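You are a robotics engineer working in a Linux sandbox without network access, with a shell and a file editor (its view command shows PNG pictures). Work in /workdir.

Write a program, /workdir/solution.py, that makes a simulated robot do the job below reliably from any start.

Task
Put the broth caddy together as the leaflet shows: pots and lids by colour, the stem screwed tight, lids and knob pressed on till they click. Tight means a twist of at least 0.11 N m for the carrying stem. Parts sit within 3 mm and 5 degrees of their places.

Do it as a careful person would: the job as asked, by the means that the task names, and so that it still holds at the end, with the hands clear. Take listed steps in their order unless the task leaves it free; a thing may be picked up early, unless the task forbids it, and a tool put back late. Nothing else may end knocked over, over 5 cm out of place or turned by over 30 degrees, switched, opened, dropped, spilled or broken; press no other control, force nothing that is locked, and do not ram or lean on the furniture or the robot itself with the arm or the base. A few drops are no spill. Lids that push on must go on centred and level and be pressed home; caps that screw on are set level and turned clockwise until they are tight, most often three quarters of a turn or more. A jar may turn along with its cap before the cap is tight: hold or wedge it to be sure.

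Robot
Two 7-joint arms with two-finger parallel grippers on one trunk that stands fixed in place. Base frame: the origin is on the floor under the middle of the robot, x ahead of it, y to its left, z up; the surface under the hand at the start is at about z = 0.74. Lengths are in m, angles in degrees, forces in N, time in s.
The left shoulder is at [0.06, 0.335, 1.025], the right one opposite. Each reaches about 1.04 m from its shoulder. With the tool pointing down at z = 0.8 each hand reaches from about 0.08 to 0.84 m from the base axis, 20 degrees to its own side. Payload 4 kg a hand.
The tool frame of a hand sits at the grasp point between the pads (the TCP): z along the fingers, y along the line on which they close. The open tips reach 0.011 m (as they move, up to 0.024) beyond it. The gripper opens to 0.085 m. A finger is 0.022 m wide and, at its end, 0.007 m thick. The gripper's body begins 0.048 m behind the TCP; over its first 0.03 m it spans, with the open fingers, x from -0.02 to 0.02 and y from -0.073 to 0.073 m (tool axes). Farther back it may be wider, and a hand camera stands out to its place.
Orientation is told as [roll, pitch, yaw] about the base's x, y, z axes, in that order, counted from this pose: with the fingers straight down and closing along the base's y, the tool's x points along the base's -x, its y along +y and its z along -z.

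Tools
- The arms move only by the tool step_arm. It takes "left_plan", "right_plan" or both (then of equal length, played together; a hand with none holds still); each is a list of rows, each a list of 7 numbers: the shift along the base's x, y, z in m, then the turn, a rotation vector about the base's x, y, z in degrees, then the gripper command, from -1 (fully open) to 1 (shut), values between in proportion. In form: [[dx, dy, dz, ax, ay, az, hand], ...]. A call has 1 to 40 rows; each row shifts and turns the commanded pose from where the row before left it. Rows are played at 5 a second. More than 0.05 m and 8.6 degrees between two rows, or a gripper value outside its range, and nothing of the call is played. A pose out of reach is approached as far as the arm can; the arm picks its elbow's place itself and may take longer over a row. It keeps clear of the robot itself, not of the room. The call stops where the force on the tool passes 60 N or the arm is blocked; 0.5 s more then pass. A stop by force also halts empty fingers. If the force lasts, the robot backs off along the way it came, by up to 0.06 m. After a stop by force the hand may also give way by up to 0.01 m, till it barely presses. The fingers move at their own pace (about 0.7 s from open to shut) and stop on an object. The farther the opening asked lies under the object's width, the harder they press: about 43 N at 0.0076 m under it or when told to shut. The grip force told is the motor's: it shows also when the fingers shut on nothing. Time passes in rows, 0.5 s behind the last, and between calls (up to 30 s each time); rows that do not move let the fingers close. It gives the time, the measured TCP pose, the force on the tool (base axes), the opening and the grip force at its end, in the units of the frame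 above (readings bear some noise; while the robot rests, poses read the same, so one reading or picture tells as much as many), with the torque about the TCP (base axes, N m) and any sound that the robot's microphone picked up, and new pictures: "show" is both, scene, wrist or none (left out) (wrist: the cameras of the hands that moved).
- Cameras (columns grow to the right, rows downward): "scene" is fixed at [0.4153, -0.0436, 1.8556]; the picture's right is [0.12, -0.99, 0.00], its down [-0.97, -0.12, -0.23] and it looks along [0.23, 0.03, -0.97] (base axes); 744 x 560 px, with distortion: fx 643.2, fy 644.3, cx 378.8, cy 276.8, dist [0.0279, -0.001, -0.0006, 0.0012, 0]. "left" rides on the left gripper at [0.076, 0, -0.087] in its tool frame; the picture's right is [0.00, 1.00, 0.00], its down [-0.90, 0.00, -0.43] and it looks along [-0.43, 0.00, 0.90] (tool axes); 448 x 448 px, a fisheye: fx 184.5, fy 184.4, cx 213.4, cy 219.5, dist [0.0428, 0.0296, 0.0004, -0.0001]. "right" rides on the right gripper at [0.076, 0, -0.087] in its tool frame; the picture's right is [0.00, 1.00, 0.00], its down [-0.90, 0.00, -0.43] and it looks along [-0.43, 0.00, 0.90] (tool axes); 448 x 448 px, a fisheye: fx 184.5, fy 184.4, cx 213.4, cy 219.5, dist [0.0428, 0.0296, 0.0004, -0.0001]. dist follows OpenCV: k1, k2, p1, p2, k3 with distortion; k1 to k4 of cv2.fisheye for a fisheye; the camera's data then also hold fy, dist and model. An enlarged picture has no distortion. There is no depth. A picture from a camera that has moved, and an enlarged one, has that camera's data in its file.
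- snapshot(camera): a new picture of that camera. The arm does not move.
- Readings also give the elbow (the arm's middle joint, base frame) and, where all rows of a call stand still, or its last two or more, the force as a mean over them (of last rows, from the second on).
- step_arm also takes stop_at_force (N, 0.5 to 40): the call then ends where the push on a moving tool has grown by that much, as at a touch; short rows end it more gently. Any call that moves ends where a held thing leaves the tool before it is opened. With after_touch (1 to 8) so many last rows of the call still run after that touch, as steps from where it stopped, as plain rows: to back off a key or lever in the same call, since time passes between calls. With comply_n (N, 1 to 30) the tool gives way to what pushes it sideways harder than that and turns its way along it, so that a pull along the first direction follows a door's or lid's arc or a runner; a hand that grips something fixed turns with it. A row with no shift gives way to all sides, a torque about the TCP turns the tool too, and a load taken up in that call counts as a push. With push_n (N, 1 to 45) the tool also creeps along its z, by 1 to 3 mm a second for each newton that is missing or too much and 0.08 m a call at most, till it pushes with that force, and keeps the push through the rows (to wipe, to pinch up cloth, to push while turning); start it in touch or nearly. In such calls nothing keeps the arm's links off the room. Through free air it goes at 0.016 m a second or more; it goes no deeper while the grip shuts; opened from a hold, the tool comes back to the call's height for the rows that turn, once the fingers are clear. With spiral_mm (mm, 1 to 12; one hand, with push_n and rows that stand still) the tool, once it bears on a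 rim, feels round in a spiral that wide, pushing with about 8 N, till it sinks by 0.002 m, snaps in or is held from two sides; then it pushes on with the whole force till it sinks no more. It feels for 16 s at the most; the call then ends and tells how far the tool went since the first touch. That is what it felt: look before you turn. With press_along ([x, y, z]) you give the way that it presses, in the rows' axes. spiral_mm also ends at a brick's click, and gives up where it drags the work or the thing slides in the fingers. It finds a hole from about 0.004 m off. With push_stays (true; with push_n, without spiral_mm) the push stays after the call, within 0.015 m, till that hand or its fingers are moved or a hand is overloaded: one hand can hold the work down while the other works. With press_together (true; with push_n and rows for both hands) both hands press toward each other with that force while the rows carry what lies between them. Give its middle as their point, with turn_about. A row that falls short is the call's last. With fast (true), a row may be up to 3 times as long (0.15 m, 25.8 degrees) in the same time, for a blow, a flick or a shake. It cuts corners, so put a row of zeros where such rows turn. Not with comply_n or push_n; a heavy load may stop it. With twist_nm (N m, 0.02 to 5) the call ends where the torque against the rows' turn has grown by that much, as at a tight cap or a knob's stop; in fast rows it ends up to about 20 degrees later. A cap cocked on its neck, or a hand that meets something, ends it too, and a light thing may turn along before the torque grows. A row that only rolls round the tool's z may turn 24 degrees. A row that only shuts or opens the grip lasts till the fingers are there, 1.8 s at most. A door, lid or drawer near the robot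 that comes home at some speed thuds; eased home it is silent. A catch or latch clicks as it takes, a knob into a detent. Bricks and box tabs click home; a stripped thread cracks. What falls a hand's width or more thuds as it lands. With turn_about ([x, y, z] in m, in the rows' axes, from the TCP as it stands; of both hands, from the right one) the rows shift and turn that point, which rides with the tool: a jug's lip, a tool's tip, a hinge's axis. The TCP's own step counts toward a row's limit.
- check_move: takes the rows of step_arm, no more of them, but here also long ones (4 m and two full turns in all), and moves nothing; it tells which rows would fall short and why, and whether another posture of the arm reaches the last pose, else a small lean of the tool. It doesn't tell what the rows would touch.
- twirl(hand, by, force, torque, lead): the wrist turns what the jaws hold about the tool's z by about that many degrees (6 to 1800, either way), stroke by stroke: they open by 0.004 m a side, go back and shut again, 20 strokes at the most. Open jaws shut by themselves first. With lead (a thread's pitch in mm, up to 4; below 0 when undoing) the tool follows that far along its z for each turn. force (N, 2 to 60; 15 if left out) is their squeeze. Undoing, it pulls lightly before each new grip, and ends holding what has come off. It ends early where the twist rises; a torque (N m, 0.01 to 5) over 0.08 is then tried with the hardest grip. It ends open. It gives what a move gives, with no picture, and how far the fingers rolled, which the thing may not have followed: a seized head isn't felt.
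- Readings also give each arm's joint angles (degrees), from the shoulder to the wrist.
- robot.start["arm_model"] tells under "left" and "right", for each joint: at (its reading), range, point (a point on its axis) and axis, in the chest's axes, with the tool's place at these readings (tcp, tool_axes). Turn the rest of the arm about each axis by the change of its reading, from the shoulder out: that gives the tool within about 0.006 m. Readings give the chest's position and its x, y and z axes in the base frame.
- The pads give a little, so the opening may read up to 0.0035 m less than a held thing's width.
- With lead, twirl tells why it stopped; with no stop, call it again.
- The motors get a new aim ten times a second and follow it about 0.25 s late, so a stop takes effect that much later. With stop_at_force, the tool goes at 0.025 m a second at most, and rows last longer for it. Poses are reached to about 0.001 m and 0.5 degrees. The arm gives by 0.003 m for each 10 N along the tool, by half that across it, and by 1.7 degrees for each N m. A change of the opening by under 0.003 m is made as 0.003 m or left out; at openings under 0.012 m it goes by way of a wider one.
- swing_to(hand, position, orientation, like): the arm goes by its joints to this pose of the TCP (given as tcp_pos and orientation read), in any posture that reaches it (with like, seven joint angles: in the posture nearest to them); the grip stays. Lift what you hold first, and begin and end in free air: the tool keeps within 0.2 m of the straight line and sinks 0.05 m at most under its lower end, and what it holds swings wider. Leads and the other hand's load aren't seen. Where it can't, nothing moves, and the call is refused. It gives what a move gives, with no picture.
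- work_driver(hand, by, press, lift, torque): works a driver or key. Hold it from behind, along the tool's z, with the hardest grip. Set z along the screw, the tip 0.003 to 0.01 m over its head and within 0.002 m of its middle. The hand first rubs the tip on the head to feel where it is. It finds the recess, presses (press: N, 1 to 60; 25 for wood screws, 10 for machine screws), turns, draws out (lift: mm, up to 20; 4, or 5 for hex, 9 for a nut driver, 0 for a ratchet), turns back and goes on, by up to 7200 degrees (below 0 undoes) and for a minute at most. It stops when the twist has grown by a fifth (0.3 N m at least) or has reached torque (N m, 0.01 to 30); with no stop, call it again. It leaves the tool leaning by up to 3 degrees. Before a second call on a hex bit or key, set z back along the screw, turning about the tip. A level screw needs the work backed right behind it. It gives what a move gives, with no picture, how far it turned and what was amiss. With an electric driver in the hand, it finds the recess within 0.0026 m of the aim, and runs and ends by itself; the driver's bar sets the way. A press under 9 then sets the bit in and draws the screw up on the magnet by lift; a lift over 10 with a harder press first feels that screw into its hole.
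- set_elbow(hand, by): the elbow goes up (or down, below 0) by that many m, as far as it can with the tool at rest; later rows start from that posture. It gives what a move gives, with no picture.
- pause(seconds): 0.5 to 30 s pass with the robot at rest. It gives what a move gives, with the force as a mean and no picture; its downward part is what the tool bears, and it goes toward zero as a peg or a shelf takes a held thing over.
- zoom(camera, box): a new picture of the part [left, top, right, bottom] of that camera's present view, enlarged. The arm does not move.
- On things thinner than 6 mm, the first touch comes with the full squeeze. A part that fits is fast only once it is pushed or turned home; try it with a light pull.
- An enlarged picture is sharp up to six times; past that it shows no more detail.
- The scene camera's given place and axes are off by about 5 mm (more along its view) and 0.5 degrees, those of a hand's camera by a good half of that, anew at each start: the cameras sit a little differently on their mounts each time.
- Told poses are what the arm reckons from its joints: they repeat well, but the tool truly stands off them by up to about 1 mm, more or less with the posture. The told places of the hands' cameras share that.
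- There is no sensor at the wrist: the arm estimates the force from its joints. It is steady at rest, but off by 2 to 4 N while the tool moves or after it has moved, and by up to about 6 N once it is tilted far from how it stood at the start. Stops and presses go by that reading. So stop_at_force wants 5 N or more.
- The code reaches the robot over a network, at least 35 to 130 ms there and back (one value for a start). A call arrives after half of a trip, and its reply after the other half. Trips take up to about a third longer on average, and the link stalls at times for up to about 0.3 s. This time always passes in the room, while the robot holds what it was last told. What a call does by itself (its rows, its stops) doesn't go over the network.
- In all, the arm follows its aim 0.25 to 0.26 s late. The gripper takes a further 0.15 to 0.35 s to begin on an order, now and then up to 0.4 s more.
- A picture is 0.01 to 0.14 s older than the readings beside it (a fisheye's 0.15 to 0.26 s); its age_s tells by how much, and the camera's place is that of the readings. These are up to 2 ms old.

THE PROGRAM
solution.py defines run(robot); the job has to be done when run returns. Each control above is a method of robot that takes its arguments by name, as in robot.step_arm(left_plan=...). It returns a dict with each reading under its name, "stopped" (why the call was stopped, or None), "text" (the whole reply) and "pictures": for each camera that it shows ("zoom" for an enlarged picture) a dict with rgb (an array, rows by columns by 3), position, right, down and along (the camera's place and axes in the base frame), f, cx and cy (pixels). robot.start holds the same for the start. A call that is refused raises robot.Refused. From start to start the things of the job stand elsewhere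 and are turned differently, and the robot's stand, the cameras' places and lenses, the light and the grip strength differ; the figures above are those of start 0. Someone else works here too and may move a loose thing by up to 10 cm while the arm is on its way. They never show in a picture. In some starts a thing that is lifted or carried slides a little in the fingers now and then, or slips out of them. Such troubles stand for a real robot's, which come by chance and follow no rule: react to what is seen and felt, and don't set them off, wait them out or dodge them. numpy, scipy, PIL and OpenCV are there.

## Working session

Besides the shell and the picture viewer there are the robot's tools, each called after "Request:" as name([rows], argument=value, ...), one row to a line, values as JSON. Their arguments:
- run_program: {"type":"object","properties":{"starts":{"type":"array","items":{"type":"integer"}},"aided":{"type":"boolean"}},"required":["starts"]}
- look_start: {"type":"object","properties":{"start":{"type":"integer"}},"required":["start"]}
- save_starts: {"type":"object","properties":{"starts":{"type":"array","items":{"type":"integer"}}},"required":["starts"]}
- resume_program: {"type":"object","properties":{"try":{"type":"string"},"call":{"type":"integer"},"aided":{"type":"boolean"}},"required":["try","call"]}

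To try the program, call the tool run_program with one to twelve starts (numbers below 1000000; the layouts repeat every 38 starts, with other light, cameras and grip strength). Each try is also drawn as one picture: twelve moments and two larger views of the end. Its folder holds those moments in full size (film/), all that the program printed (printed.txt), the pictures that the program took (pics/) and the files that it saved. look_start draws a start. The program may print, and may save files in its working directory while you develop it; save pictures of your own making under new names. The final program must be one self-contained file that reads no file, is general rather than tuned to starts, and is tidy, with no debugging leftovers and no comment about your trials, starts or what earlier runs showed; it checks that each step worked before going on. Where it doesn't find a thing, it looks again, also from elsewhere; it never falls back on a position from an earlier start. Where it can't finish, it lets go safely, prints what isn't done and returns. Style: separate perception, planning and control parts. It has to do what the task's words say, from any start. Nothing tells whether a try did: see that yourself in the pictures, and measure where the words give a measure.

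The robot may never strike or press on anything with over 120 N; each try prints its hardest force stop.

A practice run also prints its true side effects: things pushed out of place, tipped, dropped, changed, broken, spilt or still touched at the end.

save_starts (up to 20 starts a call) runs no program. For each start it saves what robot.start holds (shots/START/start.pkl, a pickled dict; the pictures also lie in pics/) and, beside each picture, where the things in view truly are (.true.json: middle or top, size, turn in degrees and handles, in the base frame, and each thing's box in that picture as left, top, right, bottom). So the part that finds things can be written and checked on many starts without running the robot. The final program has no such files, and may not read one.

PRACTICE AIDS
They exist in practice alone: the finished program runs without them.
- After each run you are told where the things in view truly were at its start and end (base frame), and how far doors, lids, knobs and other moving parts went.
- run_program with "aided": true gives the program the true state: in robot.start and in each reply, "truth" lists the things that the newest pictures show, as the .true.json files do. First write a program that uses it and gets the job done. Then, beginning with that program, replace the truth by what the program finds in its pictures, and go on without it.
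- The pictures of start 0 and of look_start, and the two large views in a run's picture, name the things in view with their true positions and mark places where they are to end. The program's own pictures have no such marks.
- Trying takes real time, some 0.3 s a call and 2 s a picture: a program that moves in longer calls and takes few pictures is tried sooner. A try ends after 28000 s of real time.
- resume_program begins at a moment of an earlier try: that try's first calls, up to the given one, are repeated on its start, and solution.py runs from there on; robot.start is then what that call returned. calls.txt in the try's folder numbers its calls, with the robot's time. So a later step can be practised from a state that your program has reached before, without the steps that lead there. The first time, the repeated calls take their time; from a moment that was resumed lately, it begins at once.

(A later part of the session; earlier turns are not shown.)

```bash
cd /workdir && ls && wc -l src/*.py && cat src/00_head.py src/10_geometry.py src/20_shapes.py
```

```text
build.py
cal.py
col.py
data.py
dev
drops.py
dump.py
ed.py
exp
geo0.py
geo1.py
geo2.py
geo3.py
geo4.py
geofit.py
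lg.py
lib.py
mounts.pkl
pics
poses.pkl
runs
sheet.py
shots
show.py
solution.py
src
src_v012
start0
summ.py
t1.py
t2.py
t3.py
t_black.py
t_col.py
t_find.py
t_held.py
t_plan.py
t_track.py
   34 src/00_head.py
  120 src/10_geometry.py
  239 src/20_shapes.py
  224 src/30_vision.py
  265 src/35_finders.py
  220 src/40_scene.py
  306 src/50_planning.py
  115 src/60_control.py
  322 src/70_job.py
 1845 total
"""Puts the broth caddy together: stem, pots, lids and knob, in the leaflet's order.

Perception fits models of the parts to the edges in the hand cameras' pictures.
Planning chooses hands, grasps and routes that are in reach and clear of everything else.
Control moves the arms, by feel wherever they may touch something.
The job ties these together, checks every step and starts over from what it sees after a setback.

Lengths are in metres and angles in degrees, unless a name or a comment says otherwise.
"""

import itertools
from dataclasses import dataclass

import cv2
import numpy as np
from scipy.optimize import least_squares, linear_sum_assignment
from scipy.spatial.transform import Rotation

COLOURS = ("white", "blue", "green", "yellow", "red")
SIDES = {"left": 1, "right": -1}

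TABLE_Z = 0.74
BOARD_Z = TABLE_Z + 0.008
CADDY_TOP_Z = TABLE_Z + 0.026
HOLE_Z = TABLE_Z + 0.004
POT_TOP_Z = HOLE_Z + 0.058
FREE_STRIP_X = 0.37  # bare table between the robot and the boards, where parts can be stood up
BOARDS_FROM_X = 0.41


class Setback(Exception):
    """A step did not work out; the job looks again and has another go."""


# ======================================================================================
# Geometry
# ======================================================================================

UP = np.array([0.0, 0.0, 1.0])
TOOL_DOWN = np.diag([-1.0, 1.0, -1.0])


def unit(v):
    v = np.asarray(v, float)
    return v / np.maximum(np.linalg.norm(v, axis=-1, keepdims=True), 1e-12)


def norm(v):
    return float(np.linalg.norm(v))


def turn(rotvec):
    return cv2.Rodrigues(np.asarray(rotvec, float))[0]


def turn_of(matrix):
    return Rotation.from_matrix(matrix).as_rotvec()


def turn_z(degrees):
    return turn(UP * np.radians(degrees))


def heading(degrees):
    return np.array([np.cos(np.radians(degrees)), np.sin(np.radians(degrees)), 0.0])


def azimuth(v):
    return float(np.degrees(np.arctan2(v[1], v[0])))


def angle(a, b):
    return float(np.degrees(np.arccos(np.clip(unit(a) @ unit(b), -1, 1))))


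def wrap(degrees):
    return (degrees + 180.0) % 360.0 - 180.0


def shortest_turn(a, b):
    """Rotation vector that carries direction a to direction b."""
    axis = np.cross(a, b)
    if norm(axis) < 1e-9:
        axis = np.cross(a, [1.0, 0.0, 0.0] if abs(a[0]) < 0.9 else [0.0, 1.0, 0.0])
    return unit(axis) * np.radians(angle(a, b))


def leaning(tilt, toward):
    """Unit vector that leans from the vertical by `tilt` toward the azimuth `toward`."""
    return np.cos(np.radians(tilt)) * UP + np.sin(np.radians(tilt)) * heading(toward)


def ramp(x, none, full):
    """0 where x is at `none`, 1 where it is at `full`, and linear between."""
    return np.clip((x - none) / (full - none), 0, 1)


class Pose:
    """A rigid placement. For parts, z is the axis of symmetry and p the middle."""

    def __init__(self, p, R=None):
        self.p = np.array(p, float)
        self.R = np.eye(3) if R is None else np.array(R, float)

    @staticmethod
    def of_part(p, axis):
        tip_over = turn([0.0, np.radians(angle(axis, UP)), 0.0])
        return Pose(p, turn_z(azimuth(axis)) @ tip_over)

    @staticmethod
    def of_tool(p, yaw, back=UP):
        """Tool pose whose wrist lies in the direction `back` from the fingers."""
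        return Pose(p, turn(shortest_turn(UP, unit(back))) @ turn_z(yaw) @ TOOL_DOWN)

    @property
    def axis(self):
        return self.R[:, 2]

    @property
    def tilt(self):
        return angle(self.axis, UP)

    def __matmul__(self, other):
        return Pose(self.p + self.R @ other.p, self.R @ other.R)

    def inverse(self):
        return Pose(-self.R.T @ self.p, self.R.T)

    def to_world(self, points):
        return points @ self.R.T + self.p

    def to_local(self, points):
        return (points - self.p) @ self.R

    def shifted(self, by):
        return Pose(self.p + by, self.R)

    def raised(self, by):
        return self.shifted(by * UP)

    def backed(self, by):
        """A tool pose drawn back along its own fingers."""
        return self.shifted(-by * self.axis)

    def apart(self, other):
        """The distance and the angle between two poses."""
        return norm(other.p - self.p), float(np.degrees(norm(turn_of(other.R @ self.R.T))))

    def lean_and_yaw(self):
        """Splits a tool pose into a lean (rotation vector) and a yaw (degrees)."""
        lean = shortest_turn(UP, -self.axis)
        return lean, azimuth((turn(-lean) @ self.R @ TOOL_DOWN)[:, 0])


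# ======================================================================================
# Models of the parts and of the hand
# ======================================================================================

CREASE_WEIGHT = 0.3  # a crease shows less surely than a silhouette does
OPEN = 0.085


class Outline:
    """Points on edges that a camera should see, with the edge's direction and a weight."""

    def __init__(self, points, tangents, weights):
        self.points, self.tangents, self.weights = points, tangents, weights

    def __getitem__(self, keep):
        return Outline(self.points[keep], self.tangents[keep], self.weights[keep])

    def __len__(self):
        return len(self.points)

    @staticmethod
    def join(pieces):
        return Outline(*(np.concatenate(column) for column in zip(*pieces)))


def ring_directions(radius, spacing):
    count = max(8, int(2 * np.pi * radius / spacing))
    a = np.arange(count) * 2 * np.pi / count
    zero = np.zeros(count)
    return np.c_[np.cos(a), np.sin(a), zero], np.c_[-np.sin(a), np.cos(a), zero]


def revolved(profile):
    """Points on the circles that (radius, height) pairs sweep round the z axis."""
    return np.concatenate([r * ring_directions(r, 0.006)[0] + z * UP for r, z in profile])


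class Solid:
    """A solid of revolution, from a profile of (radius, height, rounding) in millimetres."""

    CELL = 0.00025

    def __init__(self, profile):
        table = np.array(profile, float) / 1000
        self.height = table[:, 1].max()
        self.radius = table[:, 0].max()
        self.corners = table[:, :2] - [0, self.height / 2]
        self.rounding = table[:, 2]
        self.reach = float(np.linalg.norm(self.corners, axis=1).max())
        sides = np.diff(self.corners, axis=0)
        self.normals = unit(np.c_[sides[:, 1], -sides[:, 0]])
        before, after = np.roll(self.normals, 1, axis=0), self.normals
        self.hubs = self.corners[:-1] - (self.rounding[:-1, None] * (before + after)
                                         / np.maximum(1 + np.sum(before * after, axis=1), 0.1)[:, None])
        bevelled = self.hubs[:, None] + self.rounding[:-1, None, None] * np.stack([before, after], axis=1)
        polygon = np.vstack([*bevelled, self.corners[-1]])
        self.starts, self.sides = polygon[1::2], polygon[2::2] - polygon[1::2]
        polygon = polygon + [0, self.height / 2]
        filled = np.zeros((int(self.height / self.CELL) + 1, int(self.radius / self.CELL) + 1), np.uint8)
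        cv2.fillPoly(filled, [np.round(polygon / self.CELL).astype(np.int32)], 1)
        kernel = cv2.getStructuringElement(cv2.MORPH_ELLIPSE, (7, 7))
        padded = cv2.copyMakeBorder(filled, 3, 3, 0, 3, cv2.BORDER_CONSTANT, value=0)
        self.core = cv2.erode(padded, kernel)[3:-3, :-3] > 0
        self.skin = revolved(np.concatenate([np.linspace(a, b, int(norm(b - a) / 0.007) + 2)[:-1]
                                             for a, b in zip(self.corners, self.corners[1:])]))

    def edges(self, eye, spacing):
        """Silhouettes (weight 1) and creases (less) as seen from `eye`, in the solid's frame."""
        pieces = []
        for j in range(1, len(self.corners) - 1):
            before, after, hub = self.normals[j - 1], self.normals[j], self.hubs[j]
            convex = before[0] * after[1] - before[1] * after[0] > 0
            out, along = ring_directions(self.corners[j, 0], spacing)
            sight = np.c_[hub[0] - out @ eye, np.full(len(out), hub[1] - eye[2])]
            s0, s1 = sight @ before, sight @ after
            rim = (s0 * s1 < 0) & convex
            crease = (s0 < 0) & (s1 < 0) & (before @ after < 0.9)
            grazing = np.abs(s1)[:, None] * before + np.abs(s0)[:, None] * after
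            spot = hub + self.rounding[j] * unit(np.where(rim[:, None], grazing, before + after))
            weights = np.where(rim, 1.0, np.where(crease, CREASE_WEIGHT, 0.0))
            pieces.append((out * spot[:, :1] + UP * spot[:, 1:], along, weights))
        for start, side, normal in zip(self.starts, self.sides, self.normals):
            if normal[0] < 0.3 or norm(side) < 0.003:
                continue
            cosine = (start - [0, eye[2]]) @ normal / (normal[0] * max(norm(eye[:2]), 1e-9))
            count = max(1, int(norm(side) / spacing))
            spots = start + side * ((np.arange(count) + 0.5) / count)[:, None]
            for sign in (-1, 1):
                out = heading(azimuth(eye) + sign * np.degrees(np.arccos(np.clip(cosine, -1, 1))))
                along = np.tile(unit(out * side[0] + UP * side[1]), (count, 1))
                pieces.append((out * spots[:, :1] + UP * spots[:, 1:], along,
                               np.full(count, float(abs(cosine) < 1))))
        return Outline.join(pieces)

    def hides(self, eye, points):
        """Which of the points lie behind the solid as seen from `eye` (the solid's frame)."""
        toward = eye - points
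        length = np.linalg.norm(toward, axis=1)
        toward = toward / length[:, None]
        middle = -np.sum(points * toward, axis=1)
        half = np.sqrt(np.maximum(self.reach ** 2 - np.sum(points ** 2, axis=1) + middle ** 2, 0))
        near, far = np.maximum(middle - half, 0.001), np.minimum(middle + half, length)
        hidden = np.zeros(len(points), bool)
        test = far > near
        steps = near[test, None] + (far - near)[test, None] * np.linspace(0, 1, 48)
        q = points[test, None] + steps[..., None] * toward[test, None]
        row = np.round((q[..., 2] + self.height / 2) / self.CELL).astype(int)
        column = np.round(np.hypot(q[..., 0], q[..., 1]) / self.CELL).astype(int)
        inside = (row >= 0) & (row < self.core.shape[0]) & (column < self.core.shape[1])
        hidden[test] = (inside & self.core[row * inside, column * inside]).any(axis=1)
        return hidden

    def outline(self, eye, spacing):
        edges = self.edges(eye, spacing)
        edges = edges[edges.weights > 0]
        return edges[~self.hides(eye, edges.points)]

    def depth_below_middle(self, axis):
        """How far the lowest point lies under the middle when the axis points this way."""
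        across = np.hypot(axis[0], axis[1])
        return float(np.max(self.corners[:, 0] * across - self.corners[:, 1] * axis[2]))


class Circles:
    """A flat pattern of circles, each given as (middle, radius, weight)."""

    def __init__(self, circles):
        self.circles = circles

    def outline(self, eye, spacing):
        pieces = []
        for middle, radius, weight in self.circles:
            out, along = ring_directions(radius, spacing)
            pieces.append((middle + radius * out, along, np.full(len(out), weight)))
        return Outline.join(pieces)


# The caddy's frame lies on its top, at the foot of the stud, with x toward a ring.
CADDY_RADIUS, RING_OUTER, RING_INNER = 0.1019, 0.0325, 0.0255
RINGS = np.array([0.067 * heading(72 * k) for k in range(5)])
CADDY = Circles([(np.zeros(3), CADDY_RADIUS, CREASE_WEIGHT)]
                + [(middle, RING_OUTER, 1.0) for middle in RINGS]
                + [(middle, RING_INNER, CREASE_WEIGHT) for middle in RINGS])
CADDY_BODY = Solid([(0, 0, 0), (101.9, 0, 0), (101.9, 26, 0), (0, 26, 0)])
CADDY_SKIN = revolved([(r, 0) for r in np.linspace(0, CADDY_RADIUS, 12)] + [(0.004, 0.012)])

POT = Solid([(0, 0, 0), (24.9, 0, 3), (24.9, 58, 0.6), (22.1, 58, 0), (22.1, 5, 0), (0, 5, 0)])
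LID = Solid([(0, 0, 0), (20, 0, 0), (21.8, 3.5, 0), (21.8, 6, 0), (26, 6, 0), (26, 9, 0),
             (9.1, 10.8, 0), (10.5, 22, 0), (9, 23.5, 0), (0, 23.5, 0)])
STEM = Solid([(0, 15, 0), (4.2, 15, 0), (4.2, 0, 0), (12.25, 0, 0.9), (12.25, 80, 0.9),
              (4.9, 80, 0), (4.9, 89, 1.6), (0, 89, 0)])
KNOB = Solid([(0, 10, 0), (5.3, 10, 0), (5.3, 0, 0), (11.4, 0, 0.5), (11.4, 10, 0),
              (18.9, 10, 1.7), (18.9, 24, 4.1), (0, 24, 0)])


POT_MOUTH = Circles([(UP * POT.height / 2, radius, 1.0) for radius in (0.0249, 0.0221)])


@dataclass
class Kind:
    """A sort of part, and what the robot has to know to see it and to handle it."""

    name: str
    shape: Solid
    attitudes: list  # (tilt, number of directions) in which it usually lies
    flat_tilts: tuple  # tilts at which it rests on a flat surface
    drop_tilts: tuple  # tilts at which it may be let go on the table
    grips: list  # (width, height above the foot, how far the finger tips may go past it)
    seat_height: float  # of its foot over the caddy's top, when it is home
    way_in: float  # from where it first meets its place until it is home
    play: float  # how far above home it may stop before it is pressed or screwed
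    direct_tilt: float  # up to this tilt it goes straight to its place, else it is stood up first
    grip_slant: float  # the most that the fingers may slant to its axis when they put it in

    def rests_flat(self, pose):
        return min(abs(pose.tilt - tilt) for tilt in self.flat_tilts) < 1.5

    def axes(self, anyhow):
        """The directions to try for its axis: the usual ones, or all."""
        attitudes = list(self.attitudes)
        if anyhow:
            step = 14 if self.shape is STEM else 22
            attitudes += [(tilt, round(360 / step * np.sin(np.radians(tilt))))
                          for tilt in range(step, 175, step)]
        return [leaning(tilt, 360 * k / count) for tilt, count in attitudes for k in range(count)]


KINDS = {kind.name: kind for kind in (
    Kind("stem", STEM, attitudes=[(0, 1), (90, 36)], flat_tilts=(0, 90), drop_tilts=(0, 90),
         grips=[(0.025, 0.060, (0.022, 0.015, 0.005, 0.003))]
         + [(0.025, height, (0.011, 0.0075, 0.005, 0.003)) for height in (0.045, 0.070, 0.030, 0.015)],
         seat_height=0.0, way_in=0.012, play=0.008, direct_tilt=5, grip_slant=0),
    Kind("pot", POT, attitudes=[(0, 1), (16, 8), (90, 18), (180, 1)], flat_tilts=(0, 90, 180),
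         drop_tilts=(0, 90),
         grips=[(0.050, 0.048, (0.016, 0.011, 0.005)), (0.050, 0.030, (0.011, 0.0075, 0.005, 0.003)),
                (0.050, 0.010, (0.016, 0.011, 0.005))],
         seat_height=-0.022, way_in=0.022, play=0.004, direct_tilt=30, grip_slant=35),
    Kind("lid", LID, attitudes=[(0, 1), (20, 8), (139, 12), (180, 1)], flat_tilts=(0, 180),
         drop_tilts=(0, 20, 40, 139),
         grips=[(0.021, 0.022, (0.0095, 0.007, 0.0055, 0.004)), (0.052, 0.0075, (0.007, 0.005, 0.003))],
         seat_height=0.030, way_in=0.006, play=0.0035, direct_tilt=30, grip_slant=30),
    Kind("knob", KNOB, attitudes=[(0, 1), (20, 6), (51, 12), (90, 12), (180, 1)], flat_tilts=(0, 90, 180),
         drop_tilts=(0, 90), grips=[(0.038, 0.016, (0.010, 0.007, 0.005, 0.003))],
         seat_height=0.080, way_in=0.009, play=0.007, direct_tilt=5, grip_slant=25))}


def tip_reach(opening):
    """How far the finger tips stand beyond the TCP: they swing forward as they close."""
    return float(np.sqrt(0.0575 ** 2 - (opening / 2 - 0.0057) ** 2) - 0.033)


def hand_boxes(opening):
    """The hand as boxes (low corner, high corner) in the tool frame; fingers come first."""
    tip, half = tip_reach(opening), opening / 2
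    finger = [((-0.011, half, tip - 0.038), (0.011, half + 0.008, tip)),
              ((-0.009, half, tip - 0.040), (0.009, half + 0.015, tip - 0.015)),
              ((-0.019, half + 0.001, tip - 0.075), (0.019, half + 0.031, tip - 0.040))]
    mirrored = [((a[0], -b[1], a[2]), (b[0], -a[1], b[2])) for a, b in finger]
    span = max(half + 0.031, 0.062)
    body = [((-0.020, -span, -0.085), (0.020, span, -0.048)),
            ((-0.039, -0.045, -0.150), (0.039, 0.045, -0.078)),
            ((0.040, -0.019, -0.125), (0.100, 0.019, -0.070)),
            ((-0.047, -0.047, -0.350), (0.047, 0.047, -0.150)),
            ((0.040, -0.047, -0.200), (0.085, 0.047, -0.145))]
    return np.array(finger + mirrored + body)


def hand_corners(opening):
    return np.array([corner for box in hand_boxes(opening) for corner in itertools.product(*box.T)])


def hand_gap(opening, points):
    """The least distance between the hand and points in the tool frame; 0 if one is inside."""
    boxes = hand_boxes(opening)
    near = np.all((points > boxes.min(axis=(0, 1)) - 0.02) & (points < boxes.max(axis=(0, 1)) + 0.02), axis=1)
    outside = np.maximum(boxes[:, :1] - points[near], points[near] - boxes[:, 1:]).clip(min=0)
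    return float(np.sqrt(np.min(np.sum(outside ** 2, axis=2), initial=0.02 ** 2)))
```

```bash
cd /workdir && cat src/30_vision.py src/35_finders.py
```

```text
# ======================================================================================
# Perception: cameras, edges and model fits
# ======================================================================================

PICTURE_SIZE = 448
FAINT_EDGE = 0.02
FIELD_COSINE = np.cos(np.radians(63))
FIT_PASSES = (0.005, 0.003, 0.002, 0.001, 0.0006, 0.0006)


class Lens:
    """Maps between directions in a camera's frame and pixels."""

    def __init__(self, picture):
        self.f = np.array([picture["f"], picture.get("fy", picture["f"])], float)
        self.centre = np.array([picture["cx"], picture["cy"]], float)
        self.fisheye = picture.get("model") == "fisheye"
        self.k = np.array(picture["dist"], float) if "dist" in picture else np.zeros(4)

    def bend(self, t):
        k, s = self.k, t * t
        if self.fisheye:
            return t * (1 + s * (k[0] + s * (k[1] + s * (k[2] + s * k[3]))))
        return t * (1 + s * (k[0] + s * k[1]))

    def pixels(self, q):
        across = np.maximum(np.hypot(q[..., 0], q[..., 1]), 1e-9)
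        if self.fisheye:
            t = np.arctan2(across, q[..., 2])
        else:
            t = across / np.maximum(q[..., 2], 1e-3)
        return q[..., :2] * (self.bend(t) / across)[..., None] * self.f + self.centre

    def directions(self, pixels):
        flat = (pixels - self.centre) / self.f
        grid = np.linspace(0, 1.6 if self.fisheye else 4.0, 800)
        t = np.interp(np.linalg.norm(flat, axis=-1), self.bend(grid), grid)
        if not self.fisheye:
            t = np.arctan(t)
        return np.concatenate([unit(flat) * np.sin(t)[..., None], np.cos(t)[..., None]], axis=-1)


def told_camera(picture):
    return Pose(picture["position"], Rotation.from_matrix(
        np.array([picture["right"], picture["down"], picture["along"]]).T).as_matrix())


def sample(image, pixels):
    flat = np.asarray(pixels, np.float32).reshape(len(pixels), -1, 2)
    values = cv2.remap(image, flat[..., 0], flat[..., 1], cv2.INTER_LINEAR,
                       borderMode=cv2.BORDER_REPLICATE)
    return values.reshape(pixels.shape[:-1] + image.shape[2:])


class View:
    """A picture, with the camera that took it and the hands that may stand in its way."""

    def __init__(self, picture, mount, hands, cast):
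        self.rgb = np.asarray(picture["rgb"], np.float32)
        self.lens = Lens(picture)
        self.told = told_camera(picture)
        self.camera = self.told @ mount
        self.hands = hands
        self.cast = cast
        self.size = np.array(self.rgb.shape[1::-1])
        self.smooth = cv2.GaussianBlur(self.rgb, (0, 0), 0.9)
        self.tone = np.log(self.smooth / cast + 15).astype(np.float32)
        grain = np.linalg.norm(self.tone[::3, 2:] - self.tone[::3, :-2], axis=2)
        self.faint = max(FAINT_EDGE, float(np.median(grain)))
        self.colours = colour_maps(self)

    def project(self, points):
        return self.lens.pixels(self.camera.to_local(points))

    def rays(self, pixels):
        return self.lens.directions(pixels) @ self.camera.R.T

    def on_level(self, pixels, z):
        """Where the rays through these pixels meet the level plane at height z."""
        rays = self.rays(pixels)
        return self.camera.p + rays * (z - self.camera.p[2]) / np.minimum(rays[..., 2:], -1e-3)

    def pixel_size(self, point):
        """Metres per pixel round this point."""
        sight = unit(point - self.camera.p)
        steps = turn(shortest_turn(UP, sight)).T[:2] * 0.001
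        return 0.001 / np.sqrt(abs(np.linalg.det(self.project(point + steps) - self.project(point))))

    def in_frame(self, points, margin=3):
        local = self.camera.to_local(points)
        pixels = self.lens.pixels(local)
        inside = np.all((pixels > margin) & (pixels < self.size - 1 - margin), axis=-1)
        return inside & (unit(local)[..., 2] > FIELD_COSINE)

    def behind_hands(self, points):
        hidden = np.zeros(len(points), bool)
        for tool, boxes in self.hands:
            eye = tool.to_local(self.camera.p)
            rays = tool.to_local(points) - eye
            rays = np.where(np.abs(rays) < 1e-9, 1e-9, rays)
            for low, high in boxes:
                a, b = (low - eye) / rays, (high - eye) / rays
                enter, leave = np.minimum(a, b).max(axis=1), np.maximum(a, b).min(axis=1)
                hidden |= (enter < leave) & (enter < 1) & (enter > 0)
        return hidden

    def sees(self, points, others=()):
        """Which points are in the frame and hidden neither by a hand nor by another part."""
        seen = self.in_frame(points) & ~self.behind_hands(points)
        for solid, pose in others:
            seen &= ~solid.hides(pose.to_local(self.camera.p), pose.to_local(points))
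        return seen

    def outline(self, shape, pose, others=(), pixels_apart=5):
        """The edges of a shape at this pose that can be seen, and the share they are of all."""
        spacing = np.clip(pixels_apart * self.pixel_size(pose.p), 0.0008, 0.004)
        local = shape.outline(pose.to_local(self.camera.p), spacing)
        edges = Outline(pose.to_world(local.points), local.tangents @ pose.R.T, local.weights)
        along_sight = np.sum(edges.tangents * unit(edges.points - self.camera.p), axis=1)
        drawn = np.cumsum(np.sqrt(np.maximum(1 - along_sight ** 2, 0)))
        edges = edges[np.diff(np.round(drawn), prepend=0) > 0]
        seen = self.sees(edges.points, others)
        return edges[seen], float(edges.weights[seen].sum() / max(edges.weights.sum(), 1e-9))

    def across(self, edges):
        """Pixels of the edge points and the unit directions across the edges there."""
        pixels = self.project(edges.points)
        along = unit(self.project(edges.points + 0.0002 * edges.tangents) - pixels)
        return pixels, np.c_[along[:, 1], -along[:, 0]]

    def seek_edges(self, pixels, normals, reach):
        """Looks across each expected edge; gives the offset of the best edge and its clarity."""
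        steps = np.arange(-np.ceil(reach) - 2, np.ceil(reach) + 3)
        lines = pixels[:, None] + steps[:, None] * normals[:, None]
        along = np.c_[-normals[:, 1], normals[:, 0]][:, None]
        shifts = (-1.5, 0.0, 1.5)
        tone = sum(sample(self.tone, lines + s * along) for s in shifts) / 3
        light = sum(sample(self.smooth, lines + s * along) for s in shifts) / 3
        rise = np.linalg.norm(tone[:, 2:] - tone[:, :-2], axis=2)
        slope = np.linalg.norm(light[:, 2:] - light[:, :-2], axis=2)
        left, mid, right = slope[:, :-2], slope[:, 1:-1], slope[:, 2:]
        strength = rise[:, 1:-1] * ((mid >= left) & (mid > right))
        nearness = np.exp(-0.5 * (steps[2:-2] / reach) ** 2)
        best = np.argmax(strength / (strength + 0.25) * nearness, axis=1)
        left, mid, right, strength = (a[np.arange(len(best)), best] for a in (left, mid, right, strength))
        fine = np.clip(0.5 * (left - right) / np.minimum(left - 2 * mid + right, -1e-6), -0.5, 0.5)
        return steps[2:-2][best] + fine, ramp(strength, self.faint, 3 * self.faint)


def nudged(pose, step):
    """The pose shifted by step[:3] and turned about its own middle by step[3:]."""
    return Pose(pose.p + step[:3], turn(step[3:]) @ pose.R)


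class Fit:
    """A fitted pose and how well the picture bears it out.

    support:  the share of the visible edges that show in the picture
    visible:  the share of the shape's edges that the camera can see
    evidence: the length of edge that shows, less the length that is missing
    """

    def __init__(self, shape, pose, view, others=()):
        self.pose, self.support, self.evidence = pose, 0.0, 0.0
        edges, self.visible = view.outline(shape, pose, others)
        if len(edges) >= 6:
            offsets, clarity = view.seek_edges(*view.across(edges), 2.0)
            slack = max(0.7, 0.0004 / view.pixel_size(pose.p))
            shows = clarity * np.exp(-0.5 * (offsets / slack) ** 2)
            self.support = float(np.average(shows, weights=edges.weights))
            self.evidence = float(np.sum(np.sqrt(edges.weights) * shows - edges.weights * (1 - shows)))


def fit_pose(view, shape, pose, prior=None, others=(), reaches=FIT_PASSES):
    """Moves a shape until its edges lie on the edges in the picture.

    `prior` maps a pose to residuals, in units of their uncertainty, that hold it to what is
    known otherwise. `reaches` are the search distances of the passes.
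    """
    damping = np.diag([1 / 0.01] * 3 + [1 / 0.3] * 3) ** 2
    probes = np.eye(6) * 1e-4
    for reach in reaches:
        edges, _ = view.outline(shape, pose, others)
        if len(edges) < 6:
            break
        pixels, normals = view.across(edges)
        span = float(np.clip(reach / view.pixel_size(pose.p), 1.5, 30))
        offsets, clarity = view.seek_edges(pixels, normals, span)
        moved = [edges.points + d[:3] + np.cross(d[3:], edges.points - pose.p) for d in probes]
        scale = max(0.3 * span, 0.5)
        rows = np.sum((view.project(np.array(moved)) - pixels) * normals, axis=2).T / 1e-4 / scale
        misses, weights = offsets / scale, 0.1 * edges.weights * clarity
        base, pull, step = damping, np.zeros(6), np.zeros(6)
        if prior is not None:
            now = prior(pose)
            slopes = np.array([prior(nudged(pose, d)) - now for d in probes]).T / 1e-4
            base, pull = base + slopes.T @ slopes, -slopes.T @ now
        for softness in (3.0, 1.5, 1.0, 1.0):
            w = weights / (1 + ((misses - rows @ step) / softness) ** 2) ** 2
            step = np.linalg.solve(base + rows.T @ (rows * w[:, None]), pull + rows.T @ (w * misses))
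        pose = nudged(pose, step)
    return Fit(shape, pose, view, others)


def solve_mount(sightings):
    """How a hand camera really sits, from pairs (told camera, caddy in the camera's frame)."""
    first = sightings[0][0] @ sightings[0][1]

    def unpack(x):
        return Pose(x[:3], turn(x[3:6])), Pose([x[6], x[7], CADDY_TOP_Z], turn(UP * x[8]))

    def misses(x):
        mount, caddy = unpack(x)
        out = [x[:3] / 0.003, x[3:6] / np.radians(0.3)]
        for told, seen in sightings:
            found = told @ mount @ seen
            out += [(found.p - caddy.p) / 0.0003, turn_of(found.R @ caddy.R.T) / np.radians(0.1)]
        return np.concatenate(out)

    guess = np.r_[np.zeros(6), first.p[:2], np.radians(azimuth(first.R[:, 0]))]
    solution = least_squares(misses, guess, x_scale=0.001)
    return *unpack(solution.x), float(np.abs(solution.fun[6:]).max())


# ======================================================================================
# Perception: colours, and the search for the caddy and the parts
# ======================================================================================

WORK_AREA = ((0.60, 0.0), (0.33, 0.66))  # middle and half size
TOP_CELL = 0.002
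SURE_SUPPORT = 0.65


def chroma(rgb, cast):
    """Redness, yellowness and brightness, freed of the camera's colour cast."""
    r, g, b = np.moveaxis((rgb + 2) / cast, -1, 0)
    total = r + g + b
    return (r - g) / total, (r + g - 2 * b) / total, total / 3


def colour_cast(picture):
    """The tint of light and camera, from the least yellow of the bright pixels: the table."""
    rgb = cv2.GaussianBlur(np.asarray(picture["rgb"], np.float32), (0, 0), 1.5).reshape(-1, 3)
    rgb = rgb[(rgb[:, 1] > 0.6 * np.percentile(rgb[:, 1], 85)) & (rgb.max(axis=1) < 250)]
    tints = rgb / rgb.mean(axis=1, keepdims=True)
    return np.median(tints[tints[:, 2] > np.percentile(tints[:, 2], 60)], axis=0)


def colour_maps(view):
    """For each colour, how well every pixel of the view fits it (0 to 1)."""
    red, yellow, bright = chroma(cv2.GaussianBlur(view.rgb, (0, 0), 1.2), view.cast)
    lit = ramp(bright / np.percentile(bright, 80), 0.05, 0.15)
    maps = {"red": lit * ramp(red - 0.3 * yellow, 0.06, 0.15) * ramp(yellow, -0.25, -0.1),
            "yellow": lit * ramp(yellow - 0.8 * red, 0.42, 0.55) * ramp(red, -0.1, -0.02),
            "green": lit * ramp(red, -0.08, -0.16) * ramp(yellow, -0.15, 0.05),
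            "blue": lit * ramp(yellow, -0.2, -0.4)}
    plain = 1 - np.max(list(maps.values()), axis=0)
    maps["black"] = plain * ramp(yellow, 0.45, 0.25) * ramp(bright / np.percentile(bright, 80), 0.8, 0.4)
    maps["white"] = plain * lit * ramp(yellow, 0.3, 0.2)
    maps["lit"] = lit
    return {name: image.astype(np.float32) for name, image in maps.items()}


def doubled(directions):
    """Directions with their angle doubled, so that opposite ones agree."""
    x, y = directions[..., 0], directions[..., 1]
    return np.stack([x * x - y * y, 2 * x * y], axis=-1)


def edge_field(tone, blur):
    """Per pixel, the doubled direction of the edge there, as long as the edge is clear."""
    soft = cv2.GaussianBlur(tone, (0, 0), blur)
    slopes = np.stack([cv2.Sobel(soft, cv2.CV_32F, *order, scale=blur / 8)
                       for order in ((1, 0), (0, 1))], axis=-1)
    field = doubled(slopes).sum(axis=2)
    field /= np.linalg.norm(field, axis=-1, keepdims=True) + 0.035 ** 2
    return cv2.GaussianBlur(field, (0, 0), blur)


class TopView:
    """A level grid over the work area, onto which a view can be laid as if seen from above."""

    def __init__(self, view, z):
        xs, ys = (np.arange(middle - half, middle + half, TOP_CELL) for middle, half in zip(*WORK_AREA))
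        self.points = np.stack(np.broadcast_arrays(xs[None], ys[:, None], z), axis=-1)
        self.pixels = view.project(self.points)
        coarse = self.points[::3, ::3]
        seen = view.sees(coarse.reshape(-1, 3)).reshape(coarse.shape[:2]).astype(np.uint8)
        seen = cv2.erode(seen, np.ones((3, 3), np.uint8))
        self.seen = cv2.resize(seen, (len(xs), len(ys))).astype(np.float32)
        self.edges = edge_field(sample(view.tone, self.pixels), 0.9) * self.seen[..., None]

    def lay(self, image):
        return sample(image, self.pixels) * self.seen

    def peaks(self, score, apart, count):
        score, found = score.copy(), []
        while len(found) < count and score.max() > 0:
            found.append(self.points.reshape(-1, 3)[np.argmax(score)])
            score[np.linalg.norm(self.points - found[-1], axis=2) < apart] = 0
        return found

    def ring_response(self, radius):
        """At each cell, how much of a circle of this radius round it shows as an edge."""
        reach = int(radius / TOP_CELL) + 2
        offsets = np.stack(np.meshgrid(*[np.arange(-reach, reach + 1.0)] * 2), axis=-1)
        band = np.exp(-0.5 * (np.linalg.norm(offsets, axis=2) - radius / TOP_CELL) ** 2)
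        kernel = doubled(unit(offsets)) * (band / band.sum())[..., None]
        return sum(cv2.filter2D(self.edges[..., i], -1, kernel[..., i],
                                borderType=cv2.BORDER_CONSTANT) for i in (0, 1))

    def roundness(self, size):
        """High where edges of all directions meet within about this size."""
        blur = size / TOP_CELL
        amount = cv2.GaussianBlur(np.linalg.norm(self.edges, axis=2), (0, 0), blur)
        return amount - np.linalg.norm(cv2.GaussianBlur(self.edges, (0, 0), blur), axis=2)


def standing_on_table(pose):
    return np.r_[(pose.p[2] - CADDY_TOP_Z) / 0.002, pose.axis[:2] / np.radians(0.5)]


def search_caddy(view, with_pots=False):
    """The likeliest pose of the caddy, from its five rings or pots; which is first stays open."""
    top = TopView(view, CADDY_TOP_Z)
    rings = np.maximum(top.ring_response(RING_OUTER), 0)
    rings = np.sqrt(rings * np.maximum(top.ring_response(RING_INNER), 0.3 * rings))
    if with_pots:
        rings = np.maximum(rings, TopView(view, POT_TOP_Z + 0.002).ring_response(RING_INNER))
    best = (-1.0, None)
    for yaw in range(0, 72, 2):
        shifts = RINGS @ turn_z(yaw).T / TOP_CELL
        score = sum(cv2.warpAffine(rings, np.array([[1, 0, -x], [0, 1, -y]]), rings.shape[::-1])
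                    for x, y, _ in shifts)
        if score.max() > best[0]:
            best = (score.max(), Pose(top.points.reshape(-1, 3)[np.argmax(score)], turn_z(yaw)))
    return best[1]


def ring_colours(view, caddy, others=()):
    """For each ring (rows) and each of COLOURS (columns), how well they match in this view."""
    band = ring_directions(1.0, 0.15)[0] * (RING_INNER + RING_OUTER) / 2
    table = np.zeros((5, len(COLOURS)))
    for k, middle in enumerate(RINGS):
        points = caddy.to_world(middle + band)
        points = points[view.sees(points, others)]
        if len(points) > 5:
            table[k] = [sample(view.colours[c], view.project(points)).mean() for c in COLOURS]
    return table


def lowest_point(shape, pose):
    return pose.p[2] - shape.depth_below_middle(pose.axis)


def colour_share(view, shape, pose, colour):
    """How much of the shape's picture has this colour; deep shade counts neither way."""
    edges, _ = view.outline(shape, pose)
    if len(edges) < 6:
        return 0.0
    inner = view.project(np.concatenate([pose.p + (edges.points - pose.p) * k for k in (0.5, 0.8, 0.93)]))
    match, lit = sample(view.colours[colour], inner), sample(view.colours["lit"], inner)
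    return float(match.mean() / max(np.maximum(match, lit).mean(), 0.3))


def tinted_spots(view, colour):
    """Places where something round of this colour shows."""
    top = TopView(view, BOARD_Z + 0.015)
    tint = cv2.GaussianBlur(top.lay(view.colours[colour]), (0, 0), 0.012 / TOP_CELL)
    return top.peaks((tint - 0.12) * np.sqrt(np.maximum(top.roundness(0.015), 0)), 0.035, 16)


def plausibility(view, part, pose):
    """Favours the right colour, and the attitudes in which a part usually rests."""
    usual = (1.0 if part.kind.rests_flat(pose) else 0.9) * (1.0 if pose.tilt < 30 or part.shape is STEM else 0.85)
    return usual * (0.25 + min(colour_share(view, part.shape, pose, part.colour), 0.75))


def end_for_end(view, pot):
    """Whether a pot is the other way round: a mouth is darker than its rim, a bottom is not."""
    way = np.sign((view.camera.p - pot.p) @ pot.axis)
    end = pot.p + way * pot.axis * POT.height / 2
    tones = []
    for radii, percentile in (((0.006, 0.012, 0.016, 0.019), 25), ((0.0235,), 50)):
        points = end + np.concatenate([r * ring_directions(1.0, 0.15)[0] for r in radii]) @ pot.R.T
        points = points[view.sees(points)]
        if len(points) < 10 or angle(view.camera.p - end, way * pot.axis) > 78:
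            return False
        tones.append(np.percentile(sample(view.smooth, view.project(points)).sum(axis=1), percentile))
    return (tones[0] < 0.74 * tones[1]) != (way > 0)


def clashes(pose, others):
    """Whether another part is known to be at this very place."""
    return any(norm(pose.p - other.p) < 0.02 for _, other in others)


def guess_poses(view, part, spot, levels, others=()):
    """Slides the part's outline round a spot in each attitude; gives (score, pose), best first."""
    field = edge_field(view.tone, max(0.7, 0.001 / view.pixel_size(spot)))
    steps = np.arange(-0.024, 0.025, 0.002)
    shifts = np.stack(np.meshgrid(steps, steps, [0.0]), axis=-1).reshape(-1, 3)
    guesses = []
    rough_levels = np.arange(min(levels) + 0.004, max(levels) + 0.01, 0.02)
    for level, axis in itertools.product(rough_levels, part.kind.axes(part.astray)):
        height = level + part.shape.depth_below_middle(axis)
        pose = Pose.of_part(view.on_level(view.project(spot), height), axis)
        edges, share = view.outline(part.shape, pose, others, 0.003 / view.pixel_size(spot))
        if share < 0.4:
            continue
        wanted = doubled(view.across(edges)[1]) * (edges.weights / edges.weights.sum())[:, None]
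        scores = np.sum(sample(field, view.project(edges.points + shifts[:, None])) * wanted, axis=(1, 2))
        pose = pose.shifted(shifts[np.argmax(scores)])
        if not clashes(pose, others):
            guesses.append((scores.max() * plausibility(view, part, pose), pose))
    return sorted(guesses, key=lambda guess: -guess[0])


def variants(pose):
    """Poses that a fit may have missed narrowly: slid along the axis, end for end, or tipped."""
    poses = [Pose.of_part(pose.p + slide * pose.axis, way * pose.axis)
             for way in (1, -1) for slide in (-0.008, -0.004, 0.004, 0.008)]
    return poses + [Pose(pose.p, pose.R @ turn(0.3 * heading(a))) for a in range(0, 360, 90)]


def search_part(view, part, spot, levels, others=()):
    """The fit of a part that rests near the spot on or between the levels, or None.

    Where the picture leaves a choice, the part is taken to lie flat and as it was last seen.
    """
    shape, known = part.shape, [part.pose] if part.pose is not None else []

    def fitted(start):
        middle, slack = (max(levels) + min(levels)) / 2, (max(levels) - min(levels)) / 4
        return fit_pose(view, shape, start, lambda pose: np.r_[lowest_point(shape, pose) - middle] / slack, others)

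    def fitted_flat(start, level, tilt):
        def resting(pose):
            return np.r_[2 * (lowest_point(shape, pose) - level), pose.axis[2] if tilt == 90 else pose.axis[:2]] / 0.002
        return fit_pose(view, shape, start, resting, others)

    def merit(fit):
        pose = fit.pose
        flat = part.kind.rests_flat(pose) and np.abs(lowest_point(shape, pose) - np.array(levels)).min() < 0.0015
        stayed = any(norm(pose.p - last.p) < 0.004 and angle(pose.axis, last.axis) < 8 for last in known)
        possible = fit.visible > 0.4 and not clashes(pose, others)
        return possible * (1 + 0.08 * flat + 0.08 * stayed) * fit.evidence * plausibility(view, part, pose)

    guesses = known + [pose for _, pose in guess_poses(view, part, spot, levels, others)]
    if not guesses:
        return None
    best = max((fitted(pose) for pose in guesses[:33 if shape is KNOB or part.astray else 7]), key=merit)
    best = max([best] + [fitted(pose) for pose in variants(best.pose)], key=merit)
    best = max([best] + [fitted_flat(pose, level, tilt) for tilt in part.kind.flat_tilts for level in levels
                         for pose in [best.pose] + guesses[:2 + len(known)]
                         if abs(pose.tilt - tilt) < 25 and abs(lowest_point(shape, pose) - level) < 0.015], key=merit)
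    if shape is POT and end_for_end(view, best.pose):
        best = fitted(Pose.of_part(best.pose.p, -best.pose.axis))
    right_colour = colour_share(view, shape, best.pose, part.colour) > 0.35
    return best if best.support > SURE_SUPPORT and right_colour and merit(best) > 0 else None


def near(expected, shift, degrees):
    """A prior that holds a pose to the expected one, within about this shift and turn."""
    def prior(pose):
        return np.r_[(pose.p - expected.p) / shift, turn_of(pose.R @ expected.R.T) / np.radians(degrees)]
    return prior


def search_held(view, part, tool, expected):
    """The fit of a part between the fingers, where it may have slid or swung."""
    def gripped(start, slack):
        def prior(pose):
            held = tool.inverse() @ pose
            return np.r_[(held.p - start.p) / [0.002 * slack, 0.0007, 0.002 * slack],
                         (held.axis - start.axis) / [0.025 * slack, 0.025, 0.025 * slack]]
        return fit_pose(view, part.shape, tool @ start, prior)

    best = gripped(expected, 1)
    if best.support < 0.8:
        for swing, x, z in itertools.product((-0.5, -0.25, 0, 0.25, 0.5), (-0.006, 0, 0.006), (0, 0.007, 0.014)):
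            swung = Pose([x, 0, z + 0.012], turn([0, swing, 0])) @ expected.shifted([0, 0, -0.012])
            fit = gripped(swung, 4)
            best = fit if fit.support > best.support + 0.03 and fit.evidence > best.evidence else best
    if part.shape is POT and end_for_end(view, best.pose):
        best = gripped(tool.inverse() @ Pose.of_part(best.pose.p, -best.pose.axis), 1)
    return best
```

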